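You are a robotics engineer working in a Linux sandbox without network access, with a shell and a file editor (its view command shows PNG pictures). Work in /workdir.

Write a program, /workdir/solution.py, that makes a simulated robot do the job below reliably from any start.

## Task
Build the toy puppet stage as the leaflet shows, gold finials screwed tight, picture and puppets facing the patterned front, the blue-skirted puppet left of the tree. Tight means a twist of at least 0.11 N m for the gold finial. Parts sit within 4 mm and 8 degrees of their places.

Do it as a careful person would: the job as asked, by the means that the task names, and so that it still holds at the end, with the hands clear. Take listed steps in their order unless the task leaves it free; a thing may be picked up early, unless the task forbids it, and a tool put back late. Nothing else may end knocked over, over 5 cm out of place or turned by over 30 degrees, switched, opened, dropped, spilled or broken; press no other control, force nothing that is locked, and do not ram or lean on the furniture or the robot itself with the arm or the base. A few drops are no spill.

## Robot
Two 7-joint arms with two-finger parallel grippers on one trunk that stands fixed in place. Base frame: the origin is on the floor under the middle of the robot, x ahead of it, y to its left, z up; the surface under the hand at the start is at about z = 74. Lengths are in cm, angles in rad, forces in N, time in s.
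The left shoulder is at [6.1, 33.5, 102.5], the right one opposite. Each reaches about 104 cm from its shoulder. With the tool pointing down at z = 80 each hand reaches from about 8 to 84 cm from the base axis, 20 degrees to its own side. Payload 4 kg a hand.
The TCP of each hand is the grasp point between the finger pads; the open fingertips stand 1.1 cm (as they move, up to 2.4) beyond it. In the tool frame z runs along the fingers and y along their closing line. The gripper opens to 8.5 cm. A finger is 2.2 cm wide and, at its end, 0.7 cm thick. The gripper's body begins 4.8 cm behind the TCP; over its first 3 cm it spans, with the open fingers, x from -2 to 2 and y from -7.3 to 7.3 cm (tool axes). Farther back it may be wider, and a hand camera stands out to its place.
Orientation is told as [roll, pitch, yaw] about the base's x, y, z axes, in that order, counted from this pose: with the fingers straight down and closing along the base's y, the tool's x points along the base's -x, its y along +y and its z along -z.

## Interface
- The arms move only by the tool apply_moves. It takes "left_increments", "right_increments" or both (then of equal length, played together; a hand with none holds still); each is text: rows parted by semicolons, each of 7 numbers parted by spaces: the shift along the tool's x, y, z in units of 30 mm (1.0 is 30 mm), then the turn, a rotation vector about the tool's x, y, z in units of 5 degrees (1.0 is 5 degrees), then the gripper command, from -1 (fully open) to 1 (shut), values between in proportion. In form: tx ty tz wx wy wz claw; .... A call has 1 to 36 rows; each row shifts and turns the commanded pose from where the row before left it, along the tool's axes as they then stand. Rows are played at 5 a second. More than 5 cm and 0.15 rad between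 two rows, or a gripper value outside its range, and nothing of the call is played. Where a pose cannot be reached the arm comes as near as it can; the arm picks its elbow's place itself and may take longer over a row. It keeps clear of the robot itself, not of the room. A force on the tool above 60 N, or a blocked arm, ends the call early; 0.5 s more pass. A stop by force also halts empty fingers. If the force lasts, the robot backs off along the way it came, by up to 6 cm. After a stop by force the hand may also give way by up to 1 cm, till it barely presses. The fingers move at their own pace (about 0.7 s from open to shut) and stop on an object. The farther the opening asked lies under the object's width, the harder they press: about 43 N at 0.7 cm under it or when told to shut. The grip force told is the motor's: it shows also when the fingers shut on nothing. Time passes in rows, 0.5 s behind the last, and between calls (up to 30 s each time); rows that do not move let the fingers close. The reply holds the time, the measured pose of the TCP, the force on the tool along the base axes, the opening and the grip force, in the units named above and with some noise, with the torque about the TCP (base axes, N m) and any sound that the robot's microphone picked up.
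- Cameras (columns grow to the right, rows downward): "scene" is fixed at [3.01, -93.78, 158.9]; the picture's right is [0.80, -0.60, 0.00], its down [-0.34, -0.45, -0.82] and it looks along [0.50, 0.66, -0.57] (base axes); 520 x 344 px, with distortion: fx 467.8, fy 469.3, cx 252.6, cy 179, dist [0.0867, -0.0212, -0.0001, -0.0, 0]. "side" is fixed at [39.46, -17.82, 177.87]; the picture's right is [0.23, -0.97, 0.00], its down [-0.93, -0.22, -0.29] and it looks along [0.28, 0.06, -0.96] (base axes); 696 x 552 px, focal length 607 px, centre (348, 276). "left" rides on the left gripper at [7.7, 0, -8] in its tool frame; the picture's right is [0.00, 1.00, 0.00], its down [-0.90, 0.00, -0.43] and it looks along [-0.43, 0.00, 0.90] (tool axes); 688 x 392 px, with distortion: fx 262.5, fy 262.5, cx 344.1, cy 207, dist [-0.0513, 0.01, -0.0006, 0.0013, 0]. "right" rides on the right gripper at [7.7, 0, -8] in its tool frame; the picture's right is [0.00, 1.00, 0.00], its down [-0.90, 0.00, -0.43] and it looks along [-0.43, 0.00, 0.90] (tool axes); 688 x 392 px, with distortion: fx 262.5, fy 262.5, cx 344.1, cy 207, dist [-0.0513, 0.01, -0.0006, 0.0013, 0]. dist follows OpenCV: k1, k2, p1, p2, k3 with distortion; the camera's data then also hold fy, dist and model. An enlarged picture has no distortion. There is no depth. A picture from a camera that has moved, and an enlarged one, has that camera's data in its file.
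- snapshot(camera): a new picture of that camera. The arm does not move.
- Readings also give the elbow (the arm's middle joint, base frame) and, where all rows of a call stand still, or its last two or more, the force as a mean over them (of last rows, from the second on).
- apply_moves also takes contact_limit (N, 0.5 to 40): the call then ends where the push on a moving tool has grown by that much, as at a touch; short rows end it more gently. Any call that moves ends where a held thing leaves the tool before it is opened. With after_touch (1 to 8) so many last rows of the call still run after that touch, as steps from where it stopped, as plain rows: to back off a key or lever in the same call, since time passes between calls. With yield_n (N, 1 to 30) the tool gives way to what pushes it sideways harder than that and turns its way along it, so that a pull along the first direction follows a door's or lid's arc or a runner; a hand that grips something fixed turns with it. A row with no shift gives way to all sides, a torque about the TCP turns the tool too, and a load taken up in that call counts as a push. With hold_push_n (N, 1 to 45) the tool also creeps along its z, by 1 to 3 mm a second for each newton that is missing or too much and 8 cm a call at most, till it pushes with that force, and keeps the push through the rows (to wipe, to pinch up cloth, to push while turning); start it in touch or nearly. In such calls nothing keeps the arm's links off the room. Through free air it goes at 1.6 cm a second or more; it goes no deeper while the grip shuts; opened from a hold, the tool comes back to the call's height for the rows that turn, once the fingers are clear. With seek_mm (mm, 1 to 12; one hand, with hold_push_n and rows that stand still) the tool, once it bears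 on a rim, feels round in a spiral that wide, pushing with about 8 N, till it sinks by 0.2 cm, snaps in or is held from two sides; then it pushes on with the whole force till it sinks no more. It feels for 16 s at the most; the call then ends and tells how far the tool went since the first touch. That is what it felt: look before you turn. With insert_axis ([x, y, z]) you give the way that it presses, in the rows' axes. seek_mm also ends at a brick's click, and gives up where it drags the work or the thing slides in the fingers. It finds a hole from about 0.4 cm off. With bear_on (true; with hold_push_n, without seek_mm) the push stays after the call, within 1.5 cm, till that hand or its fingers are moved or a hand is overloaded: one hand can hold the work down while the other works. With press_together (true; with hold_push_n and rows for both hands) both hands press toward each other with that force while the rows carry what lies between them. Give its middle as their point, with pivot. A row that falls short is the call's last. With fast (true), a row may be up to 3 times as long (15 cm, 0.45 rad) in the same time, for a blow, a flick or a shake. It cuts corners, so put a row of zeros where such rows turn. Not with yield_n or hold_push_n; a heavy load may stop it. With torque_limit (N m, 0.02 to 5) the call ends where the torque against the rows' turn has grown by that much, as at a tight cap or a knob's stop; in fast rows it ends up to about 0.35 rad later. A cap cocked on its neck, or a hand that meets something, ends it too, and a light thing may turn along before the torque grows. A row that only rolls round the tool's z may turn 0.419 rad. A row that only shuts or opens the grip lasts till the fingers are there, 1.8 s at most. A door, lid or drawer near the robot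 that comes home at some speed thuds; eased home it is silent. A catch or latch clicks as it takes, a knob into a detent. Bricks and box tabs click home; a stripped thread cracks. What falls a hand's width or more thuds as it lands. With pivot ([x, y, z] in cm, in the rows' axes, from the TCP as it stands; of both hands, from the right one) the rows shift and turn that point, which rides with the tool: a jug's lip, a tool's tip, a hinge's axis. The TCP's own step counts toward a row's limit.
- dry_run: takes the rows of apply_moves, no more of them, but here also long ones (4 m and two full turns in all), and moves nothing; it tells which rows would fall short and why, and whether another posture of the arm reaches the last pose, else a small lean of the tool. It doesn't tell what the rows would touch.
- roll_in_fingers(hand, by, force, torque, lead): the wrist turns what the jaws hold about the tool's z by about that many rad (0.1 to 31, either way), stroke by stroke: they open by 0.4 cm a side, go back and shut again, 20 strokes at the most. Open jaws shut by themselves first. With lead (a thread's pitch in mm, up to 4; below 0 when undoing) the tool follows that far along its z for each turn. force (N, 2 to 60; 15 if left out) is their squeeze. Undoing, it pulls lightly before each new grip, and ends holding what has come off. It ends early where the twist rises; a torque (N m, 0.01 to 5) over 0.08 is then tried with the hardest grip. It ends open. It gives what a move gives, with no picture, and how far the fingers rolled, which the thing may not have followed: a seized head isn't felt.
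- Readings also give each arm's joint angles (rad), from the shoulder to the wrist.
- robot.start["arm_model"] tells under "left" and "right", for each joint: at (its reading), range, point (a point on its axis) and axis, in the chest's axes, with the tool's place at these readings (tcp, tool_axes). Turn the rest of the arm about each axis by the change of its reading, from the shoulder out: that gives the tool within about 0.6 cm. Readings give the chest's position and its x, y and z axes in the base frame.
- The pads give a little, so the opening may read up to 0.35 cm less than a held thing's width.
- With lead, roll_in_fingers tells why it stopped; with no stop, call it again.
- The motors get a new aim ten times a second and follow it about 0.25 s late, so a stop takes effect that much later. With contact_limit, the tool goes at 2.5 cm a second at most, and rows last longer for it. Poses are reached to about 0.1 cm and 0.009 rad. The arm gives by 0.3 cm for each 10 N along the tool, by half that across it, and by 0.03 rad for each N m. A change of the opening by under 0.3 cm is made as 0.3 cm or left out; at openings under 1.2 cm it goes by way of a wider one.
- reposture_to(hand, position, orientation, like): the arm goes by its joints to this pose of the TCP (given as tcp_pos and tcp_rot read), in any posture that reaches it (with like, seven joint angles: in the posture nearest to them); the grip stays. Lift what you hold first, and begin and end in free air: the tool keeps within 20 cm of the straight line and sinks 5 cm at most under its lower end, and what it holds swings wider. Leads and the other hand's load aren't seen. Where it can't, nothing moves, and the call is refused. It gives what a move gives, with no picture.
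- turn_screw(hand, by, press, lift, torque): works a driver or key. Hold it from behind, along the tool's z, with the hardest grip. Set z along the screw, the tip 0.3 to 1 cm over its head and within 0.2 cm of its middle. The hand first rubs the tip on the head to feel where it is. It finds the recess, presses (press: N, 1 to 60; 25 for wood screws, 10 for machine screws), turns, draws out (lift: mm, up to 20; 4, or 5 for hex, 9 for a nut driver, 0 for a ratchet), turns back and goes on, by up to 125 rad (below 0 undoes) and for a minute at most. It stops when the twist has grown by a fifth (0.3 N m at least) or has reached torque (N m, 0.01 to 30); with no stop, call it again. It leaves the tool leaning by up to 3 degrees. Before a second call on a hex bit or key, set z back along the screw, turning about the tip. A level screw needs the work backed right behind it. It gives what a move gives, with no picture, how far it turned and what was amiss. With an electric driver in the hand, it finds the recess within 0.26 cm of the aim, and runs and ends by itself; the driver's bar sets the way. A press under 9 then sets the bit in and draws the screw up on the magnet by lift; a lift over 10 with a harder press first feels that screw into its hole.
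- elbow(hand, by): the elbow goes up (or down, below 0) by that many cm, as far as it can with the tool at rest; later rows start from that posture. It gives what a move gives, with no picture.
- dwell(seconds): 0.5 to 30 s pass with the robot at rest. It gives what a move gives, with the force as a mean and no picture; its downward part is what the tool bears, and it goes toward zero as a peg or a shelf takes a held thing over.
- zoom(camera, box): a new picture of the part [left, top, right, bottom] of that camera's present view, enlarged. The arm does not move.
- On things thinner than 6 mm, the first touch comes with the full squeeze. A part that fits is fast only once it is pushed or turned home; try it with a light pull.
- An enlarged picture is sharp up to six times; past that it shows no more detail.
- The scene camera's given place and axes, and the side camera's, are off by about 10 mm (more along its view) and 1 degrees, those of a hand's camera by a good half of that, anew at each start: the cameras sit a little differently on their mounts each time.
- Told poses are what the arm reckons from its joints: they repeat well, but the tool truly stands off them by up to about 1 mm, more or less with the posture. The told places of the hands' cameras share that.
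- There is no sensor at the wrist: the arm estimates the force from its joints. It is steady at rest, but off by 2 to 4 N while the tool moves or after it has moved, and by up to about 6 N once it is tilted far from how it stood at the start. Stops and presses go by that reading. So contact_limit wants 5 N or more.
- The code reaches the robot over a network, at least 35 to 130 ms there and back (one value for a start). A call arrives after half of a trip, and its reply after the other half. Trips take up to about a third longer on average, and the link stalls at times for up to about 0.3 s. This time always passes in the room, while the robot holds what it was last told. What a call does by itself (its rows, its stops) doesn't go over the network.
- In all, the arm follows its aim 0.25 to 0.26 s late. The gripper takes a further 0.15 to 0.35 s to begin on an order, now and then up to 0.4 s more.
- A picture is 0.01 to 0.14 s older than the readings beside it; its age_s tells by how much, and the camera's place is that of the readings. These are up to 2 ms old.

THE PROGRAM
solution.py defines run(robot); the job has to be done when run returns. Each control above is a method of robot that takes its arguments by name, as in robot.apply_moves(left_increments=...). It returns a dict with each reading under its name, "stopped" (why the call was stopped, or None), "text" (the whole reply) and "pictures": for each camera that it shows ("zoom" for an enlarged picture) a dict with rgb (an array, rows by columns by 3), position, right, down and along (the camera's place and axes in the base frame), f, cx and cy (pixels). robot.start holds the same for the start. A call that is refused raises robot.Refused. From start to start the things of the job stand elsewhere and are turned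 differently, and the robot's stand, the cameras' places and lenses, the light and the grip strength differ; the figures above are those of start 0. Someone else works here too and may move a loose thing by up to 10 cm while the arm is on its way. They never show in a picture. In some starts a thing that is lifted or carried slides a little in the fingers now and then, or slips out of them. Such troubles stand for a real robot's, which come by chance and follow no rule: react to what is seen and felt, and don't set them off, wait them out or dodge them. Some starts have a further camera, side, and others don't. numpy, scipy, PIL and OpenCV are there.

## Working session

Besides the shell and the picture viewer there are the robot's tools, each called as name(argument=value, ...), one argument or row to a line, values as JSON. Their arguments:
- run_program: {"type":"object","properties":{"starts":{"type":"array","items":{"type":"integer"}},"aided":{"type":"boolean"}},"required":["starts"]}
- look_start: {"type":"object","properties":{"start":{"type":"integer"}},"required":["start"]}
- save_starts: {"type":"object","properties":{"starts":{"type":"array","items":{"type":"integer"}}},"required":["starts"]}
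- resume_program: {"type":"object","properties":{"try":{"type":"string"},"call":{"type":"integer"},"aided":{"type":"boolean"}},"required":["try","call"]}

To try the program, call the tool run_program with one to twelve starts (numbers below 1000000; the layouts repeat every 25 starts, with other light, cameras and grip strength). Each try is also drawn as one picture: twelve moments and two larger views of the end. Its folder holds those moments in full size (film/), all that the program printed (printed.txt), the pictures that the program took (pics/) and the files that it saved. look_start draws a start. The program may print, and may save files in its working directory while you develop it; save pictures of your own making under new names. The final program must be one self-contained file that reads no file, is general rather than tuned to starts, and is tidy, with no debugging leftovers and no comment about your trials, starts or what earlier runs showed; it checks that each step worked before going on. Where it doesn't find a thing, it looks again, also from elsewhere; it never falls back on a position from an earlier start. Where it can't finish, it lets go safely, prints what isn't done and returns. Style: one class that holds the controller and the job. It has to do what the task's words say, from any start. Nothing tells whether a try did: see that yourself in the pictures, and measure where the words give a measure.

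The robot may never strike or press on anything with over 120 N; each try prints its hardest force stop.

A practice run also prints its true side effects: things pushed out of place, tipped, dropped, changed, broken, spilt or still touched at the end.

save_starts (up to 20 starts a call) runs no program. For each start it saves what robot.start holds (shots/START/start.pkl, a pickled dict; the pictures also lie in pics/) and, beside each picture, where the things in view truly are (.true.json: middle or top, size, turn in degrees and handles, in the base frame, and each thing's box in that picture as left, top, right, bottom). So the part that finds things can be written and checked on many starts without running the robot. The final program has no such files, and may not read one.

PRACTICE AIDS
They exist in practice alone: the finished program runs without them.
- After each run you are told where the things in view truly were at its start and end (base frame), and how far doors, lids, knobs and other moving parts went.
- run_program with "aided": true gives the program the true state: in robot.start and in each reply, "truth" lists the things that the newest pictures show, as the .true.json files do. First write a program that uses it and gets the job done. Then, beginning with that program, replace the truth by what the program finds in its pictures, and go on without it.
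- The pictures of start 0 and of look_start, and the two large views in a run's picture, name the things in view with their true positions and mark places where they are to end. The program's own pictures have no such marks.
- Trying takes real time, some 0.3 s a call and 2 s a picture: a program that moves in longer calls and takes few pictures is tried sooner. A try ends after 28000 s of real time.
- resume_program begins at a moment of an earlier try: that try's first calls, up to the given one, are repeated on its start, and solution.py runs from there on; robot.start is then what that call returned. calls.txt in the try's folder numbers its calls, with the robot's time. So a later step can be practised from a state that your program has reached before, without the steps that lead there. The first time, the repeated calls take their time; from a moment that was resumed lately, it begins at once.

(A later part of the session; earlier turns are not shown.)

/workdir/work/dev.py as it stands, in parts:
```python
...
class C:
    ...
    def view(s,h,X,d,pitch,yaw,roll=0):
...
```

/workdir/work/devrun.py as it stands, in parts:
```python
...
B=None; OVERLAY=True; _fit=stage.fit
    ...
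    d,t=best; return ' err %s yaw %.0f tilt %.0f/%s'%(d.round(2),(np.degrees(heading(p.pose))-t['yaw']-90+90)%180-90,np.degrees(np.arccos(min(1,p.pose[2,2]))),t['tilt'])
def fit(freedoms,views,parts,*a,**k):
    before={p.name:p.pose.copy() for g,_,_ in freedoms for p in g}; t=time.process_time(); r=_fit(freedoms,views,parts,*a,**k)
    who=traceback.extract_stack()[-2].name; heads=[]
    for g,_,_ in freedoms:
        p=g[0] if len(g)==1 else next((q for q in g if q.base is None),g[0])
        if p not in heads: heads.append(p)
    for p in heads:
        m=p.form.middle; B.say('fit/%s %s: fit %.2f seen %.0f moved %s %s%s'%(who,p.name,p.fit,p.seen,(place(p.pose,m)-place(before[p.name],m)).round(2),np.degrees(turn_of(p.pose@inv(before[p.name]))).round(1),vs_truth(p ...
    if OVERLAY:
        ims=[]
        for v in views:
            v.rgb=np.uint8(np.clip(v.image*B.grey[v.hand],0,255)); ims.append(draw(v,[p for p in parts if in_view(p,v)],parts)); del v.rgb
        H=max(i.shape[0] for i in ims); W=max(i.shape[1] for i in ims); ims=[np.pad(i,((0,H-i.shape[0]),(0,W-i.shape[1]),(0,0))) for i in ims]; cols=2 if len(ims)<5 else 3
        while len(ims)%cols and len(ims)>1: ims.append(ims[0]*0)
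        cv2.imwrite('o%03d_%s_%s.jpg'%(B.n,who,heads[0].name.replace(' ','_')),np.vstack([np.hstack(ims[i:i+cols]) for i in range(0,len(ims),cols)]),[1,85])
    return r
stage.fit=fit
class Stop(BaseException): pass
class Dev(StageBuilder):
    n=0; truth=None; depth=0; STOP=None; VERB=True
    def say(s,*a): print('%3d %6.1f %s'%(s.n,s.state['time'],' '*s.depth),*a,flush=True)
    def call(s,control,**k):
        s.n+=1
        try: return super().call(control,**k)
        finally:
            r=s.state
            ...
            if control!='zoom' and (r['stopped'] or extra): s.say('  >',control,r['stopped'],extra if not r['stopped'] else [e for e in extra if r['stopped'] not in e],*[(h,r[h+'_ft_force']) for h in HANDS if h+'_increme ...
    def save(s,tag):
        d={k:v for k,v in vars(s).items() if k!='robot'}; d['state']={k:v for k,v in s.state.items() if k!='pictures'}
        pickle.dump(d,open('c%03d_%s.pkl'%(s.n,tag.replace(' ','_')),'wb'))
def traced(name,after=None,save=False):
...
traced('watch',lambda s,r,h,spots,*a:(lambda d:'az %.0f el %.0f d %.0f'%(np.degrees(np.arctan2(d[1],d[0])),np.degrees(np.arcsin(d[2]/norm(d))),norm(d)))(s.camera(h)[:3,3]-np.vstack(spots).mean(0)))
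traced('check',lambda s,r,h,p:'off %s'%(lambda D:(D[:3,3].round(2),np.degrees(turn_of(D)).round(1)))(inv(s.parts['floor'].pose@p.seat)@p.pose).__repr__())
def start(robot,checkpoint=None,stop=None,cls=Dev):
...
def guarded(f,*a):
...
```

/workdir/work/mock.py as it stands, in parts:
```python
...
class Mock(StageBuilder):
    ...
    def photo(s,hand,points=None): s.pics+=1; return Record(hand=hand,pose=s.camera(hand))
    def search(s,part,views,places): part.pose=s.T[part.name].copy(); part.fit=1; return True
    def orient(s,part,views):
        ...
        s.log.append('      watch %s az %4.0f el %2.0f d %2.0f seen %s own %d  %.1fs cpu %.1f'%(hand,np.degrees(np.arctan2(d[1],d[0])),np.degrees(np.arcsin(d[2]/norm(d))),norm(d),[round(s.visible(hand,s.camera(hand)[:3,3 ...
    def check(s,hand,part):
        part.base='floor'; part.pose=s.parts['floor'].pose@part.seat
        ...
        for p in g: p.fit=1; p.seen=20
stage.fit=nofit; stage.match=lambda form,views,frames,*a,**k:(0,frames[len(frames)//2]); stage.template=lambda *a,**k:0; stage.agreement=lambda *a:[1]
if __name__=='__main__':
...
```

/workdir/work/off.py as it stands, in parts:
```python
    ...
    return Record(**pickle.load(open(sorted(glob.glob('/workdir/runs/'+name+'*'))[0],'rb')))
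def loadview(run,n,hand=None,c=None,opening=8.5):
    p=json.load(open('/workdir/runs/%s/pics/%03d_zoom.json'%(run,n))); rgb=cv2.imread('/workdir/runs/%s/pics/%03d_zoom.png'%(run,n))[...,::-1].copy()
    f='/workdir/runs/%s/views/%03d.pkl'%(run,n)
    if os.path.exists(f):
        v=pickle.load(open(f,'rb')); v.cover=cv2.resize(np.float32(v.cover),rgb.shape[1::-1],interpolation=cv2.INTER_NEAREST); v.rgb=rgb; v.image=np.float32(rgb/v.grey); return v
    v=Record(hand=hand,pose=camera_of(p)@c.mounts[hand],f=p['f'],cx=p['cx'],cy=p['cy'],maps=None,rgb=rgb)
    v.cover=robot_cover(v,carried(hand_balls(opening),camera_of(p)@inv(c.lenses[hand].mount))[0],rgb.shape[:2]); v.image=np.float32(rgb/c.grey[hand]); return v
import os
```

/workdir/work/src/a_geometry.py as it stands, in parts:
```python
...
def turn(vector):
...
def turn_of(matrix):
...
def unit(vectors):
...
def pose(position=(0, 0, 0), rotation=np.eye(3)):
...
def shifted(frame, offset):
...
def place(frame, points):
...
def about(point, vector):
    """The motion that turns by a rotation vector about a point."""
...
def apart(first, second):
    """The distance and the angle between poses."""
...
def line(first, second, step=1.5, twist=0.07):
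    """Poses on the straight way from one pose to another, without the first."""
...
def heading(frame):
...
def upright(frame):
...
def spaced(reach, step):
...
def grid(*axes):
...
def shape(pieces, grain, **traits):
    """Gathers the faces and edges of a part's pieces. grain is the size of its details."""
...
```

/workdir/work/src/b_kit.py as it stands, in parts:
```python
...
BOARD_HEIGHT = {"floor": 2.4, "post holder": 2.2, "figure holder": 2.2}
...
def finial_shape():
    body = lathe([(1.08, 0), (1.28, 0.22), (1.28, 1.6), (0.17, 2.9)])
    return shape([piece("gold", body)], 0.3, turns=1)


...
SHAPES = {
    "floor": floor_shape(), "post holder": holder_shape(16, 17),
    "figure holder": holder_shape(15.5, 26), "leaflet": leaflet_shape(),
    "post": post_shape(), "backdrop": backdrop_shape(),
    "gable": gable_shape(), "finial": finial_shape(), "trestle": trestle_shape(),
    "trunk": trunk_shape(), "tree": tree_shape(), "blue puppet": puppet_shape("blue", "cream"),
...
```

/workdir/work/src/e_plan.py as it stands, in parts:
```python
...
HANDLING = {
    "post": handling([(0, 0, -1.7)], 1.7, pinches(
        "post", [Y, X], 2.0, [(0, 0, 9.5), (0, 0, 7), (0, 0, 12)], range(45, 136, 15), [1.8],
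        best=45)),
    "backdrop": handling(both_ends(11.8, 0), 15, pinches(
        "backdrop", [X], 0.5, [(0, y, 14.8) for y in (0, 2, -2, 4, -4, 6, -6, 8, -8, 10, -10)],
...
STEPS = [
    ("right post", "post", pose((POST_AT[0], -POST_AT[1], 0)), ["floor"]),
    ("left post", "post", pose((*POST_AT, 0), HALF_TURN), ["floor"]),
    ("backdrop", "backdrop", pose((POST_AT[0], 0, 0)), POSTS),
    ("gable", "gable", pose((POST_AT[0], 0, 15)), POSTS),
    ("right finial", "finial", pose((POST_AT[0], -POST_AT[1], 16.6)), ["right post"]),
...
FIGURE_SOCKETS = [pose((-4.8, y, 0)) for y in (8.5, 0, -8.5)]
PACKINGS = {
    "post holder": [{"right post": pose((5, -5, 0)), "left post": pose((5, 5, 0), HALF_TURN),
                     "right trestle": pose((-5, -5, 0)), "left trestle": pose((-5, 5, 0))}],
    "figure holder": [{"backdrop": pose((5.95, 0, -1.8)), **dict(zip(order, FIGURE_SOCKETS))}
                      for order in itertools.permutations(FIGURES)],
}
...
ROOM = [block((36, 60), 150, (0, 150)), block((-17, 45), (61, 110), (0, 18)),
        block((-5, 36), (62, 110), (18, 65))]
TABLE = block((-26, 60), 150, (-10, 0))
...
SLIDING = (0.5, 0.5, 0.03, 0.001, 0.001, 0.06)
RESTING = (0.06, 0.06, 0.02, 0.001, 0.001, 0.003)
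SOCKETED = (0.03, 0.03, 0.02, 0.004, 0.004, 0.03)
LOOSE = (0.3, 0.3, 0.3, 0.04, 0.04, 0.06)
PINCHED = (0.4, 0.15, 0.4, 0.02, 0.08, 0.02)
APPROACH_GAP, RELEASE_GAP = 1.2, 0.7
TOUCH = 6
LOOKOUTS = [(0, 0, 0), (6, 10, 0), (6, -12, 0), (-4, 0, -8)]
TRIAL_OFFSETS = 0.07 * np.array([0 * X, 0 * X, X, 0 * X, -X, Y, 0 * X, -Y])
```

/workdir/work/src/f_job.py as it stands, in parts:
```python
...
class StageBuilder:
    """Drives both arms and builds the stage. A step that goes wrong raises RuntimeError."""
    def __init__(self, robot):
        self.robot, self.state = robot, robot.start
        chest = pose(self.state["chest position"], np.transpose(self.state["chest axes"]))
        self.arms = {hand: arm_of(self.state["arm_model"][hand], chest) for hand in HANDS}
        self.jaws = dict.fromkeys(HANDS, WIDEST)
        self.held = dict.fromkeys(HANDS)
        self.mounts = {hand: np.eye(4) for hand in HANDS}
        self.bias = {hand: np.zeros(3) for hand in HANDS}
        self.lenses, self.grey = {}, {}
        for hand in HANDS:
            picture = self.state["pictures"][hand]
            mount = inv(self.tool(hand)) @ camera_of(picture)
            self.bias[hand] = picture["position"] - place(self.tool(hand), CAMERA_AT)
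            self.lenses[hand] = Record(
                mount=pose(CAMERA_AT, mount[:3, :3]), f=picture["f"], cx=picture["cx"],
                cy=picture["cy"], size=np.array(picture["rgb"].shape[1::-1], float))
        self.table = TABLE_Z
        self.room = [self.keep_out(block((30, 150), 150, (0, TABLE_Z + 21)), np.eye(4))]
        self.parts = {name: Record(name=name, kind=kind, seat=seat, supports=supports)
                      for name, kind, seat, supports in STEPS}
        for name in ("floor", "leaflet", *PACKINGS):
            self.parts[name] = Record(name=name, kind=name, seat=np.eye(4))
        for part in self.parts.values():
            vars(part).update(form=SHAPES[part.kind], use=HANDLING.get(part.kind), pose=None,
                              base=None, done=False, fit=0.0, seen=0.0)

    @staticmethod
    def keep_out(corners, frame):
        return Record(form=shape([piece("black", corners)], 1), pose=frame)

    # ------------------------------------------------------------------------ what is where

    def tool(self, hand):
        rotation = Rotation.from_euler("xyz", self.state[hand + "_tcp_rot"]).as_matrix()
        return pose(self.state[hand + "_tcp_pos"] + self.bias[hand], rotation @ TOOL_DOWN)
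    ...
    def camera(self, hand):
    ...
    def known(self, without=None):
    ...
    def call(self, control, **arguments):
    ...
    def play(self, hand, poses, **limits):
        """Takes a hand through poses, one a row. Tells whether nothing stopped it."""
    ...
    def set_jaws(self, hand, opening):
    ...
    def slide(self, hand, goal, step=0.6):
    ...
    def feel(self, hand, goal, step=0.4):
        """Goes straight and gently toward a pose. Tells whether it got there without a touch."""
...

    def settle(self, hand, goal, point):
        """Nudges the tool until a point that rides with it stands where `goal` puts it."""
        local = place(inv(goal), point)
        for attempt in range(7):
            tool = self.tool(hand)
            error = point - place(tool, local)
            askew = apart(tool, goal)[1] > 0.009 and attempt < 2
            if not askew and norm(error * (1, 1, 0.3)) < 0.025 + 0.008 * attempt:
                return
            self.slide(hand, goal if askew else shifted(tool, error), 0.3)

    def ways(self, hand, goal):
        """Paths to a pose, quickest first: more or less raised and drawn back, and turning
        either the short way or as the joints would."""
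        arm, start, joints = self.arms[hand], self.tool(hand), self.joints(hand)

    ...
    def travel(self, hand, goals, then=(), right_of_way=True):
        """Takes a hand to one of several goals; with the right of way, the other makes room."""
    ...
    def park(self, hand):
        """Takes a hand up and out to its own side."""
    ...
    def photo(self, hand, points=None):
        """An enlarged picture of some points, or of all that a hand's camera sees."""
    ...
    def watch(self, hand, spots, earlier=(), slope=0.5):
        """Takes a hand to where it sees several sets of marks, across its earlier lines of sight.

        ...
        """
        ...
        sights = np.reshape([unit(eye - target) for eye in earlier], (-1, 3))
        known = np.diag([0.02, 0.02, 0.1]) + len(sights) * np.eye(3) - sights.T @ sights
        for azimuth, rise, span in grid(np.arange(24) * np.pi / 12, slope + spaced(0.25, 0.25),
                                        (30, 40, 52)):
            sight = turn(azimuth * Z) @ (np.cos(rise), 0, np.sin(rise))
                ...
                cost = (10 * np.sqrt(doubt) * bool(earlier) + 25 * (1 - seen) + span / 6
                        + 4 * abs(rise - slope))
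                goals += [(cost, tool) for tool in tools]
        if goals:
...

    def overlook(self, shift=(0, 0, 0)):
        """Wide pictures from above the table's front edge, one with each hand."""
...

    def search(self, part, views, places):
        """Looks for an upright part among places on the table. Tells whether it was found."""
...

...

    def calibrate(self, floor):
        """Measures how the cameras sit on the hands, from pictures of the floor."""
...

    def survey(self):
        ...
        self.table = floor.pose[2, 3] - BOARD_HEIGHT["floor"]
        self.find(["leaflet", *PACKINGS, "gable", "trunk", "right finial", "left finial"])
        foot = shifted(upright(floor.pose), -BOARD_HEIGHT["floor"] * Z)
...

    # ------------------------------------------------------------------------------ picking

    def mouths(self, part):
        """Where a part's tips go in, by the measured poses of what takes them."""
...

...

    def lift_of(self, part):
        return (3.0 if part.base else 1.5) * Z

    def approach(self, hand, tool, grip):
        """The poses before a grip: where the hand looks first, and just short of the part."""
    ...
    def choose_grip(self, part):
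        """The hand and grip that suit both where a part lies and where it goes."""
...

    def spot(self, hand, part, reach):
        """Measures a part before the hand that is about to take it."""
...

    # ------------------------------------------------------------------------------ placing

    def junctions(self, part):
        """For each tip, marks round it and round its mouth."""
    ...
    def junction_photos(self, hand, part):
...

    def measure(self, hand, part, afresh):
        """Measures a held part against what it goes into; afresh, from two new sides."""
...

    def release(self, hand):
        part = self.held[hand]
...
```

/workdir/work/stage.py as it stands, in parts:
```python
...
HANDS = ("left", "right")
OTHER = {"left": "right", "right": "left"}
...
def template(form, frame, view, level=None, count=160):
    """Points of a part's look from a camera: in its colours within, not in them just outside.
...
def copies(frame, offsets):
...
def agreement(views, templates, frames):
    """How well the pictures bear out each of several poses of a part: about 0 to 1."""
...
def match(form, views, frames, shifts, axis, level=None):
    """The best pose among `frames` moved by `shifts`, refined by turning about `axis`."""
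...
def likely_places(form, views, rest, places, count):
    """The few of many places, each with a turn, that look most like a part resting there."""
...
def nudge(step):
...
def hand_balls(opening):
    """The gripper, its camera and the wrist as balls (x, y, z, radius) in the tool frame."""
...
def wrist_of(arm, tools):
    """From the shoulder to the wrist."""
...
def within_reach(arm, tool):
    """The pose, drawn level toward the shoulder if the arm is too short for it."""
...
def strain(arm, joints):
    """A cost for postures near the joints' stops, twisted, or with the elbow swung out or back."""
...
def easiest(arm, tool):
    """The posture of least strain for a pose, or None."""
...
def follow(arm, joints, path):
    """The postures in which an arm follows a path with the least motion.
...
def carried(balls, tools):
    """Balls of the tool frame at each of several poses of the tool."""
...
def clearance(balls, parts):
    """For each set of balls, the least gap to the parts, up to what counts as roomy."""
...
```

```bash
cd /workdir/work; cp -r src src_020; python - <<'PY'
import re
p='src/f_job.py'; s=open(p).read()
def rep(a,b,cnt=1):
    global s
    assert s.count(a)>=1,a
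    s=s.replace(a,b,cnt)
def between(start,end,new):
    global s
    i=s.index(start); j=s.index(end,i) if end else len(s)
    s=s[:i]+new+s[j:]

between('''        for name in ("floor", "leaflet", *PACKINGS):''','''    @staticmethod''','''        for name in ("leaflet", *PACKINGS):
            self.parts[name] = Record(name=name, kind=name, seat=np.eye(4))
        for part in self.parts.values():
            vars(part).update(form=SHAPES[part.kind], use=HANDLING.get(part.kind), pose=None,
                              base=None, done=False, fit=0.0, seen=0.0,
                              packings=PACKINGS.get(part.name))

''')
between('''    def settle(self''','''    def ways(self''','''    def settle(self, hand, goal, point, tolerance=0.025):
        """Nudges the tool until a point that rides with it stands where `goal` puts it."""
        local = place(inv(goal), point)
        for attempt in range(7):
            tool = self.tool(hand)
            error = point - place(tool, local)
            askew = apart(tool, goal)[1] > 0.009 + tolerance / 10 and attempt < 2
            if not askew and norm(error * (1, 1, 0.3)) < tolerance + 0.008 * attempt:
                return
            self.slide(hand, goal if askew else shifted(tool, error), 0.3)

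''')
rep('''        known = np.diag([0.02, 0.02, 0.1]) + len(sights) * np.eye(3) - sights.T @ sights
''','''        known = np.diag([0.02, 0.02, 0.1]) + len(sights) * np.eye(3) - sights.T @ sights
        row = unit(spots[0].mean(0) - spots[-1].mean(0))
''')
rep('''                        + 4 * abs(rise - slope))
''','''                        + 4 * abs(rise - slope) + 60 * max(abs(sight @ row) / np.cos(rise) - 0.8, 0))
''')
between('''    def search(self''','''    def calibrate(self''','''    def guesses(self, part, frames, views, reach):
        """Fitted copies of a resting part, each searched for round a pose; the best first."""
        form, found = part.form, []
        shifts = grid(*[spaced(reach, form.grain)] * 2, [0])
        for frame in frames:
            turned = [about(place(frame, form.middle), yaw * np.pi / form.turns * Z) @ frame
                      for yaw in spaced(2, 1)]
            frame = match(form, views, turned, shifts, Z)[1]
            found.append(trial(part, frame, (pose(place(frame, form.middle)), SLIDING), views,
                               self.known(), (1.2, 0.6)))
        return sorted(found, key=lambda guess: -guess.score)

    def search(self, part, views):
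        """Looks for a part on the free parts of the table. Tells whether it was found."""
        form = part.form
        places = grid(np.arange(40, 96), np.arange(-66, 44), [self.table])
        free = clearance(np.insert(places + Z, 3, 0, axis=1)[:, None], self.known()) > 0.8
        frames = likely_places(form, views, pose(-form.low[:, 2].min() * Z), places[free], 3)
        for guess in self.guesses(part, frames, views, 1.5 + 0.12 * form.radius):
            if guess.score > 1.1:
                part.pose = guess.pose
                group = self.orient(part, views) if part.packings else [part]
                corners = np.vstack([self.corners(item) for item in group])
                fit([(group, pose(place(part.pose, form.middle)), SLIDING)],
                    [self.photo(view.hand, corners) for view in views], self.known(),
                    (1.0, 0.45, 0.2))
                if np.mean([item.fit for item in group]) > 0.4:
                    return True
                self.forget(part)
        return False

    def forget(self, part):
        for item in self.group(part):
            item.pose = item.base = None

    def find(self, names):
        """Finds parts that stand on the table, from further lookouts if need be."""
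        for shift in LOOKOUTS:
            views = self.overlook(shift)
            names = [name for name in names if not self.search(self.parts[name], views)]
            if not names:
                return
        raise RuntimeError("not found: " + ", ".join(names))

    def orient(self, board, views):
        """Decides which way round a board lies and what stands where in it. Gives that group."""
        options = []
        for quarter in range(4):
            frame = board.pose @ pose(rotation=turn(quarter * np.pi / 2 * Z))
            guess, scores = trial(board, frame, (frame, SLIDING), views, self.known(), (1.2, 0.6)), {}
            for packing in board.packings:
                keys = [(name, socket.tobytes()) for name, socket in packing.items()]
                for (name, socket), key in zip(packing.items(), keys):
                    if key not in scores:
                        form, frame = self.parts[name].form, guess.pose @ socket
                        looks = [template(form, frame, view, guess.pose[2, 3]) for view in views]
                        scores[key] = agreement(views, looks, copies(
                            frame, grid(spaced(1, 0.33), spaced(1, 0.33), [0]))).max()
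                options.append((guess.score + 0.02 * guess.pose[0, 0] + sum(map(scores.get, keys)),
                                guess.pose, packing))
        _, board.pose, packing = max(options, key=lambda option: option[0])
        board.packings = [dict(packing)]
        return self.tidy(board)

    def tidy(self, board):
        """Takes a board to lie level, with all its parts straight in it. Gives that group."""
        board.pose = upright(board.pose)
        board.pose[2, 3] = self.table + BOARD_HEIGHT[board.name]
        for name, socket in board.packings[0].items():
            self.parts[name].pose, self.parts[name].base = board.pose @ socket, board.name
        return self.group(board)

''')
between('''        self.find(["leaflet", *PACKINGS''','''    # ------------------------------------------------------------------------------ picking''','''        finials = ["right finial", "left finial"]
        self.find(["leaflet", "figure holder", "post holder", "gable", "trunk", *finials])
        frames = sorted((self.parts[name].pose for name in finials), key=lambda frame: frame[1, 3])
        for name, frame in zip(finials, frames):
            self.parts[name].pose = frame
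        foot = pose((*floor.pose[:2, 3], self.table), turn(np.arctan(np.tan(heading(floor.pose))) * Z))
        self.room = [self.keep_out(corners, foot) for corners in (TABLE, *ROOM)]

''')
between('''    def lift_of(self''','''    def approach(self''','''    def lift_of(self, part):
        return {None: 1.5, "floor": part.use.depth + 1}.get(part.base, 3.0) * Z

''')
between('''    def spot(self''','''    # ------------------------------------------------------------------------------ placing''','''    def spot(self, hand, part):
        """Measures a part before the hand that is about to take it."""
        base, before = self.parts[part.base or part.name], place(part.pose, part.form.middle)
        corners = self.corners(part)
        views = [self.photo(hand, np.vstack([corners + 3 * side for side in (X, -X, Y, -Y)]))]
        if part.base:
            views.append(self.photo(hand, self.corners(base)))
            freedoms = [(self.group(base), base.pose, SLIDING), ([part], part.pose, SOCKETED)]
        else:
            part.pose = self.guesses(part, [part.pose], views, 3)[0].pose
            freedoms = [([part], pose(before), SLIDING)]
        fit(freedoms, views, self.known(), (0.8, 0.35, 0.15))
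        if min(part.fit, base.fit) < 0.35:
            self.forget(base)
            raise RuntimeError(f"the {part.name} is not where it was")
        if norm(place(part.pose, part.form.middle) - before) > 1.5:
            raise RuntimeError(f"the {part.name} was moved")

    def reach_for(self, hand, part, grip, stance, then=()):
        """Brings the open fingers round a part, looking twice on the way."""
        def goal():
            return part.pose @ stance @ grip.pose

        self.jaws[hand] = grip.width + 2 * APPROACH_GAP
        far, near = self.approach(hand, goal(), grip)
        self.travel(hand, [(0, far)], [*line(far, near), *line(near, goal()), *then])
        self.spot(hand, part)
        self.slide(hand, self.approach(hand, goal(), grip)[1], 1.2)
        self.spot(hand, part)
        self.slide(hand, self.approach(hand, goal(), grip)[1])
        if not self.feel(hand, goal(), 0.5):
            raise RuntimeError(f"the fingers met something on the way to the {part.name}")
        self.settle(hand, goal(), goal()[:3, 3], 0.06)
        return goal()

    def pick(self, part):
        """Takes a part and lifts it clear. Gives the hand that holds it."""
        plan = self.choose_grip(part)
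        hand, grip, lift = plan.hand, plan.grip, self.lift_of(part)
        goal = self.reach_for(hand, part, grip, plan.stance)
        offset = inv(self.tool(hand)) @ goal
        self.set_jaws(hand, 0)
        if abs(self.state[hand + "_opening"] - grip.width) > 0.4:
            self.set_jaws(hand, grip.width + 2 * APPROACH_GAP)
            raise RuntimeError(f"the fingers did not close on the {part.name}")
        if part.base:
            del self.parts[part.base].packings[0][part.name]
        part.in_hand = nudge(np.r_[offset[:3, 3] * (1, 0, 1), turn_of(offset) * Y]) @ inv(grip.pose)
        self.held[hand], part.grip, part.spin, part.base = part, grip, plan.spin, None
        self.slide(hand, within_reach(self.arms[hand], shifted(self.tool(hand), lift)))
        return hand

''')
between('''    def measure(self''',None,'''    def measure(self, hand, part, sides, anew=False):
        """Measures a held part against what it goes into.

        The other hand looks from where it is, unless it starts `anew`, and then from further sides.
        """
        observer, floor, tool = OTHER[hand], self.parts["floor"], self.tool(hand)
        views, wholes = self.junction_photos(hand, part), []
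        eyes = [view.pose[:3, 3] for view in views[:1]]
        for side in range(anew, sides + 1):
            if side:
                self.watch(observer, self.junctions(part), eyes)
            eyes, corners = [self.camera(observer)[:3, 3]], self.corners(part)
            wholes.append(self.photo(observer, np.vstack([corners + 1.5 * Z, corners - 3 * Z])))
            views += self.junction_photos(observer, part)
        pad = tool @ pose(Z)
        frames = [about(pad[:3, 3], angle * tool[:3, 1]) @ part.pose for angle in spaced(0.3, 0.1)]
        shifts = grid(spaced(2.4, 0.3), [0], spaced(2.4, 0.3)) @ tool[:3, :3].T
        kept, slid = (trial(part, frame, (pad, PINCHED), wholes, self.known(), (0.6, 0.3))
                      for frame in (part.pose, match(part.form, wholes, frames, shifts, tool[:3, 1])[1]))
        if slid.score > kept.score + 0.15:
            part.pose = slid.pose
        freedoms = [([part], pad, np.multiply(PINCHED, 1 if sides else 0.3)),
                    (self.tidy(floor) if sides else self.group(floor), floor.pose,
                     np.multiply(RESTING, 3 if sides else 1))]
        freedoms += [([item], item.pose, SOCKETED)
                     for item in (self.parts[name] for name in part.supports) if item is not floor]
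        fit(freedoms, wholes + views, self.known(), (0.6, 0.3, 0.12) if sides else (0.3, 0.12))
        part.in_hand = inv(tool) @ part.pose
        if part.fit < 0.25:
            raise RuntimeError(f"the {part.name} could not be made out in the fingers")

    def sunk(self, part):
        """How far each tip stands under its mouth; far below zero if it is beside it."""
        offsets = self.mouths(part) - place(part.pose, part.use.tips)
        return np.where(norm(offsets[:, :2], axis=1) < 0.5, offsets[:, 2], -np.inf)

    def poise(self, hand, part, k, offset):
        """Holds one tip of a part just over its mouth, with a second one higher if not yet in."""
        tips, goal = part.use.tips, part.pose
        if (self.sunk(part) < 0.25).all():
            goal = self.entry(part, part.spin)
            if len(tips) == 2:
                goal = goal @ about(tips[k], -0.8 / np.ptp(tips[:, 1]) * X)
        point = self.mouths(part)[k] + offset
        goal = shifted(goal, point - place(goal, tips[k])) @ inv(part.in_hand)
        rise = (point - place(part.pose, tips[k]))[2]
        if rise > 0.15:
            self.slide(hand, within_reach(self.arms[hand], shifted(self.tool(hand), rise * Z)), 0.3)
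        if apart(self.tool(hand), goal)[0] > 1.5:
            hover = self.parts["floor"].pose[:3, :3] @ part.use.hover
            self.slide(hand, shifted(goal, hover - offset), 0.5)
            self.feel(hand, goal)
        return goal, point

    def enter(self, hand, part):
        """Brings each tip of a held part into its mouth, one after the other."""
        for k in range(len(part.use.tips)):
            for attempt, offset in enumerate(TRIAL_OFFSETS):
                if self.sunk(part)[k] > 0.25:
                    break
                if attempt or not k:
                    self.slide(hand, self.poise(hand, part, k, 0.5 * Z)[0], 0.3)
                    self.measure(hand, part, 1)
                offset = self.parts["floor"].pose[:3, :3] @ offset
                self.settle(hand, *self.poise(hand, part, k, 0.3 * Z + offset))
                self.feel(hand, shifted(self.tool(hand), -0.8 * Z), 0.12)
                self.measure(hand, part, 0)
        if (self.sunk(part) < 0.25).any():
            raise RuntimeError(f"the {part.name} would not go in")

    def lower(self, hand, part):
        """Levels a part that has entered and lowers it home."""
        home = part.use.depth - part.use.short
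        for _ in range(3):
            entry = self.entry(part, part.spin)
            sunk = entry[2, 3] - part.pose[2, 3]
            for depth in np.r_[np.arange(sunk + 0.3, home - 1, 4.0), max(home - 0.4, sunk)]:
                self.feel(hand, shifted(entry, -depth * Z) @ inv(part.in_hand), 0.35)
            self.feel(hand, shifted(self.tool(hand), -0.6 * Z), 0.12)
            self.measure(hand, part, 0)
            if self.sunk(part).min() > home - 0.25:
                return
        raise RuntimeError(f"the {part.name} would not go home")

    def release(self, hand, grip):
        self.held[hand] = None
        self.set_jaws(hand, grip.width + 2 * RELEASE_GAP)
        far, near = self.approach(hand, self.tool(hand), grip)
        self.play(hand, line(self.tool(hand), near, 0.8) + line(near, far))

    def check(self, part, short):
        """Makes sure that a part which has been let go sits in its place, or `short` above it."""
        floor, seat = self.parts["floor"], shifted(part.seat, short * Z)
        part.base, floor.packings[0][part.name] = "floor", seat
        views = [self.photo(side, self.corners(part)) for side in HANDS]
        fit([([part], part.pose, LOOSE), (self.group(floor), floor.pose, RESTING)], views,
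            self.known())
        seat = floor.pose @ seat
        if part.use.twins > 2:
            part.pose = part.pose @ pose(rotation=turn(-heading(inv(seat) @ part.pose) * Z))
        offset = norm(place(part.pose, part.form.middle) - place(seat, part.form.middle))
        if part.fit < 0.25 or offset > 0.35 or apart(part.pose, seat)[1] > 0.12:
            raise RuntimeError(f"the {part.name} does not sit in its place")

    # ----------------------------------------------------------------------------- screwing

    def choose_stroke(self, part):
        """The hand, grip and longest run of stances in which a finial can be turned clockwise."""
        others, options = self.known(part) + self.room, []
        for count in (31, 21, 16, 11, 6):
            for hand, grip, first in itertools.product(HANDS, part.use.grips, np.arange(12) * 0.26):
                stances = np.array([pose(angle * PITCH / (2 * np.pi) * Z, turn((first + angle) * Z))
                                    for angle in -0.14 * np.arange(count)])
                arm, tools = self.arms[hand], part.pose @ stances @ grip.pose
                if norm(wrist_of(arm, tools), axis=1).max() > arm.reach - 1:
                    continue
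                joints = easiest(arm, tools[count // 2])
                trails = [] if joints is None else [
                    follow(arm, joints, half) for half in (tools[count // 2::-1], tools[count // 2:])]
                if trails and all(trail is not None for trail in trails):
                    options.append((strain(arm, np.vstack(trails)).max() + grip.cost / 2,
                                    hand, grip, stances))
            for cost, hand, grip, stances in sorted(options, key=lambda option: option[0]):
                balls = carried(hand_balls(grip.width + 2 * APPROACH_GAP), part.pose @ stances @ grip.pose)
                if cost < 4 and clearance(balls, others).min() > 0.15:
                    return hand, grip, stances
            options.clear()
        raise RuntimeError(f"neither hand can turn the {part.name}")

    def twist(self, hand, point):
        """The torque on the tool at rest, about the upright through a point."""
        reply = self.call("dwell", seconds=0.5)
        lever = (self.tool(hand)[:3, 3] - point) / 100
        return (reply[hand + "_torque"] + np.cross(lever, reply[hand + "_ft_force"]))[2]

    def screw(self, part):
        """Turns a finial down its stud, stroke by stroke, until it bears a firm twist."""
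        part.pose = shifted(upright(part.pose), -part.use.short * Z)
        hand, grip, stances = self.choose_stroke(part)
        part.pose = shifted(part.pose, part.use.short * Z)
        low = pose(-part.use.short * Z)
        self.reach_for(hand, part, grip, low @ stances[0], part.pose @ low @ stances @ grip.pose)
        tools = upright(part.pose) @ low @ stances @ grip.pose
        for _ in range(int(2 * THREAD_TURN / (0.14 * len(tools))) + 3):
            self.set_jaws(hand, grip.width - 0.4)
            if self.state[hand + "_opening"] < grip.width - 0.3:
                raise RuntimeError(f"the {part.name} is not between the fingers")
            turned = self.play(hand, list(tools[1:]), torque_limit=1.7 * TIGHT)
            wound = self.twist(hand, part.pose[:3, 3])
            self.set_jaws(hand, grip.width + 1.0)
            wound -= self.twist(hand, part.pose[:3, 3])
            if wound > 1.35 * TIGHT:
                self.release(hand, grip)
                part.pose = upright(part.pose) @ low
                return self.check(part, 0)
            reached = apart(tools, self.tool(hand))[1].argmin()
            self.play(hand, list(tools[reached::-1]))
        raise RuntimeError(f"the {part.name} does not get tight")

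    # ------------------------------------------------------------------------------ the job

    def install(self, part):
        hand = self.pick(part)
        self.travel(hand, [(0, self.hover(part, part.spin) @ inv(part.in_hand))])
        self.measure(hand, part, 1, True)
        self.enter(hand, part)
        self.lower(hand, part)
        self.release(hand, part.grip)
        self.check(part, part.use.short)
        if part.use.short:
            self.screw(part)
        part.done = True

    def build(self):
        if self.parts["floor"].pose is None:
            self.survey()
        for name, *_ in STEPS:
            if not self.parts[name].done:
                self.install(self.parts[name])
        for hand in HANDS:
            self.park(hand)


def run(robot):
    StageBuilder(robot).build()
''')
open(p,'w').write(s)

p='src/e_plan.py'; s=open(p).read()
rep('''PACKINGS = {
''','''PACKINGS = {
    "floor": [{}],
''')
rep('''SOCKETED = (0.03, 0.03, 0.02, 0.004, 0.004, 0.03)''','''SOCKETED = (0.03, 0.03, 0.02, 0.004, 0.004, 0.008)''')
rep('''TOUCH = 6
''','''TOUCH = 6
TIGHT, PITCH, THREAD_TURN = 0.11, 0.08, 40
''')
rep('''TRIAL_OFFSETS = 0.07 * np.array([0 * X, 0 * X, X, 0 * X, -X, Y, 0 * X, -Y])''','''TRIAL_OFFSETS = 0.07 * np.array([0 * X, 0 * X, X, -X, Y, -Y, 0 * X])''')
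open(p,'w').write(s)
p='src/b_kit.py'; s=open(p).read()
rep('''0.3, turns=1)''','''0.3, turns=8)''')
open(p,'w').write(s)

p='devrun.py'; s=open(p).read()
rep('''traced('check',lambda s,r,h,p:''','''traced('twist',lambda s,r,h,*a:'%.3f force %s torque %s open %.2f grip %.1f'%(r,s.state[h+'_ft_force'],s.state[h+'_torque'],s.state[h+'_opening'],s.state[h+'_grasp_force']))
traced('choose_stroke',lambda s,r,p:'%s n %d z %s'%(r[0],len(r[2]),r[1].pose[:3,2].round(2)))
traced('guesses',lambda s,r,p,*a:' | '.join('%.2f %.2f (%.1f %.1f %.0f)'%(g.score,g.fit,*g.pose[:2,3],np.degrees(heading(g.pose))) for g in r))
traced('check',lambda s,r,p,*a:''')
rep('''def fit(freedoms,views,parts,*a,**k):
''','''def fit(freedoms,views,parts,*a,**k):
    if traceback.extract_stack()[-2].name=='trial': return _fit(freedoms,views,parts,*a,**k)
''')
rep('''stage.fit=fit
''','''stage.fit=fit
_trial=stage.trial
def trial(part,frame,*a):
    g=_trial(part,frame,*a); who=traceback.extract_stack()[-2].name
    if who!='guesses':
        m=part.form.middle; B.say('trial/%s %s %.2f fit %.2f at %s %s'%(who,part.name,g.score,g.fit,(place(g.pose,m)-place(part.pose,m)).round(2),np.degrees(turn_of(g.pose@inv(part.pose))).round(0)))
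    return g
stage.trial=trial
''')
rep('''    def save(s,tag):''','''    def photo(s,hand,*a):
        v=super().photo(hand,*a); s.pics=getattr(s,'pics',0)+1; os.makedirs('views',exist_ok=True)
        pickle.dump(dict(hand=hand,pose=v.pose,f=v.f,cx=v.cx,cy=v.cy,cover=np.float16(v.cover[2::5,2::5]),grey=s.grey[hand],jpg=cv2.imencode('.jpg',np.uint8(np.clip(v.image*s.grey[hand]+.5,0,255)),[1,97,7,0x111111])[1]),open('views/%03d.pkl'%s.n,'wb')); return v
    def save(s,tag):''')
open(p,'w').write(s)
p='off.py'; s=open(p).read()
between('def loadview(','import os','''def loadview(run,n):
    v=Record(**pickle.load(open('/workdir/runs/%s/views/%03d.pkl'%(run,n),'rb')),maps=None); v.rgb=cv2.imdecode(v.jpg,1)
    v.cover=cv2.resize(np.float32(v.cover),v.rgb.shape[1::-1],interpolation=cv2.INTER_NEAREST); v.image=np.float32(v.rgb/v.grey); return v
''')
open(p,'w').write(s)
p='mock.py'; s=open(p).read()
between('''    def search(s,part''','''    def spot(''','''    def search(s,part,views):
        part.pose=s.T[part.name].copy(); part.fit=1
        if part.packings: part.packings=[dict(part.packings[0])]; s.tidy(part)
        return True
    def twist(s,hand,point):
        s.tw=getattr(s,'tw',0)+1; return .3*(s.tw%6==5)
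    def choose_stroke(s,part):
        t=time.process_time(); r=super().choose_stroke(part); s.robot.width[r[0]]=2.5; s.log.append('      stroke %s n %d z %s %.1fs'%(r[0],len(r[2]),r[1].pose[:3,2].round(2),time.process_time()-t)); return r
''')
between('''    def check(s,hand,part):''','''    def release(''','''    def check(s,part,short):
        f=s.parts['floor']; f.packings[0][part.name]=shifted(part.seat,short*Z); s.tidy(f)
''')
rep('''stage.fit=nofit;''','''stage.fit=nofit; stage.trial=lambda p,f,*a:Record(pose=f,score=1.5,fit=.7);''')
open(p,'w').write(s)
PY
sh mk.sh; export OMP_NUM_THREADS=1 OPENBLAS_NUM_THREADS=1; python mock.py "[0]" v
```

```text
right post    left  cost  0.0 at [-0.5  0.  10. ] z [ 0.71 -0.   -0.71] cam [-0.7  0.  -0.7]  0.0s
      watch right az -105 el 29 d 40 seen [0.78] own 1  2.7s cpu 0.2
      watch right az -150 el 14 d 40 seen [0.89] own 1  3.9s cpu 0.2
left post     left  cost  0.0 at [ 0.5  0.  10. ] z [ 0.71 -0.   -0.71] cam [ 0.7 -0.   0.7]  0.0s
      watch right az -135 el 29 d 30 seen [0.83] own 0  2.9s cpu 0.2
      watch right az  -75 el 43 d 30 seen [0.67] own 1  7.5s cpu 0.4
backdrop      right cost  4.4 at [ 0.   1.2 12.6] z [ 0.    0.5  -0.87] cam [0.  0.9 0.5]  0.1s
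      watch left az -180 el 14 d 30 seen [0.83, 0.83] own 1  4.4s cpu 0.6
      watch left az  135 el 29 d 30 seen [1.0, 0.89] own 1  2.4s cpu 0.3
gable         right cost  1.9 at [ 0.  -0.3  4.6] z [ 0.    0.34 -0.94] cam [0.  0.9 0.3]  0.0s
      watch left az -180 el 29 d 30 seen [0.83, 0.83] own 0  3.8s cpu 0.4
      watch left az  120 el 29 d 30 seen [0.67, 0.67] own 1  3.8s cpu 0.5
right finial  right cost  2.9 at [-0.4  0.   3. ] z [ 0.    0.26 -0.97] cam [-0.  -1.  -0.3]  0.4s
      watch left az   75 el 43 d 30 seen [0.78] own 1  3.8s cpu 0.3
      watch left az  105 el 14 d 30 seen [0.72] own 1  2.4s cpu 0.2
      stroke right n 31 z [ 0.  0. -1.] 0.2s
left finial   left  cost  3.9 at [0.9 0.  3. ] z [ 0.25 -0.43 -0.87] cam [ 0.4 -0.8  0.5]  1.0s
      watch right az  -90 el 29 d 30 seen [0.78] own 1  3.2s cpu 0.2
      watch right az  165 el 14 d 40 seen [0.5] own 1  5.0s cpu 0.6
      stroke left n 16 z [ 0.5   0.   -0.87] 0.3s
right trestle left  cost  3.6 at [-0.6  0.   3.3] z [ 0.5  -0.   -0.87] cam [-0.9  0.  -0.5]  0.1s
      watch right az -105 el 29 d 30 seen [0.83] own 1  3.4s cpu 0.4
      watch right az -135 el 14 d 30 seen [0.83] own 1  5.2s cpu 0.3
left trestle  left  cost  3.2 at [-0.3  0.   3.3] z [ 0.26 -0.   -0.97] cam [-1.   0.  -0.3]  0.0s
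      watch right az -105 el 14 d 40 seen [0.89] own 1  3.0s cpu 0.2
      watch right az -135 el 43 d 40 seen [0.67] own 1  3.6s cpu 0.3
trunk         right cost  4.3 at [0.  0.  1.4] z [ 0.  0. -1.] cam [-0.  1.  0.]  0.3s
      watch left az  165 el 43 d 40 seen [0.72, 0.72] own 0  3.5s cpu 0.5
      watch left az  165 el 14 d 30 seen [0.72, 0.67] own 1  2.5s cpu 0.2
tree          right cost  0.6 at [0.  0.  6.2] z [ 0.  0. -1.] cam [0. 1. 0.]  0.0s
      watch left az  165 el 29 d 40 seen [1.0] own 1  3.9s cpu 0.3
      watch left az   75 el 29 d 30 seen [0.94] own 1  5.5s cpu 1.0
blue puppet   right cost  0.0 at [0.  0.  7.8] z [ 0.  0. -1.] cam [ 1. -0.  0.]  0.0s
      watch left az   90 el 29 d 30 seen [0.89] own 1  3.9s cpu 0.2
      watch left az  150 el 29 d 30 seen [0.89] own 1  6.1s cpu 0.4
red puppet    right cost  0.0 at [0.  0.  7.8] z [ 0.  0. -1.] cam [ 1. -0.  0.]  0.0s
      watch left az  150 el 29 d 30 seen [0.89] own 1  1.9s cpu 0.2
      watch left az  105 el 14 d 30 seen [0.83] own 1  2.5s cpu 0.4
0 sim 695 s, calls 283 pics 206 cpu 17 strain 2.6 elbows 8 reps 0 12  
```

```bash
cd /workdir; cat > solution.py <<'E'
import sys
sys.path.insert(0,'/workdir/work')
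from devrun import *
def run(robot):
    b=start(robot); guarded(b.build)
E
```

```text
(no output)
```

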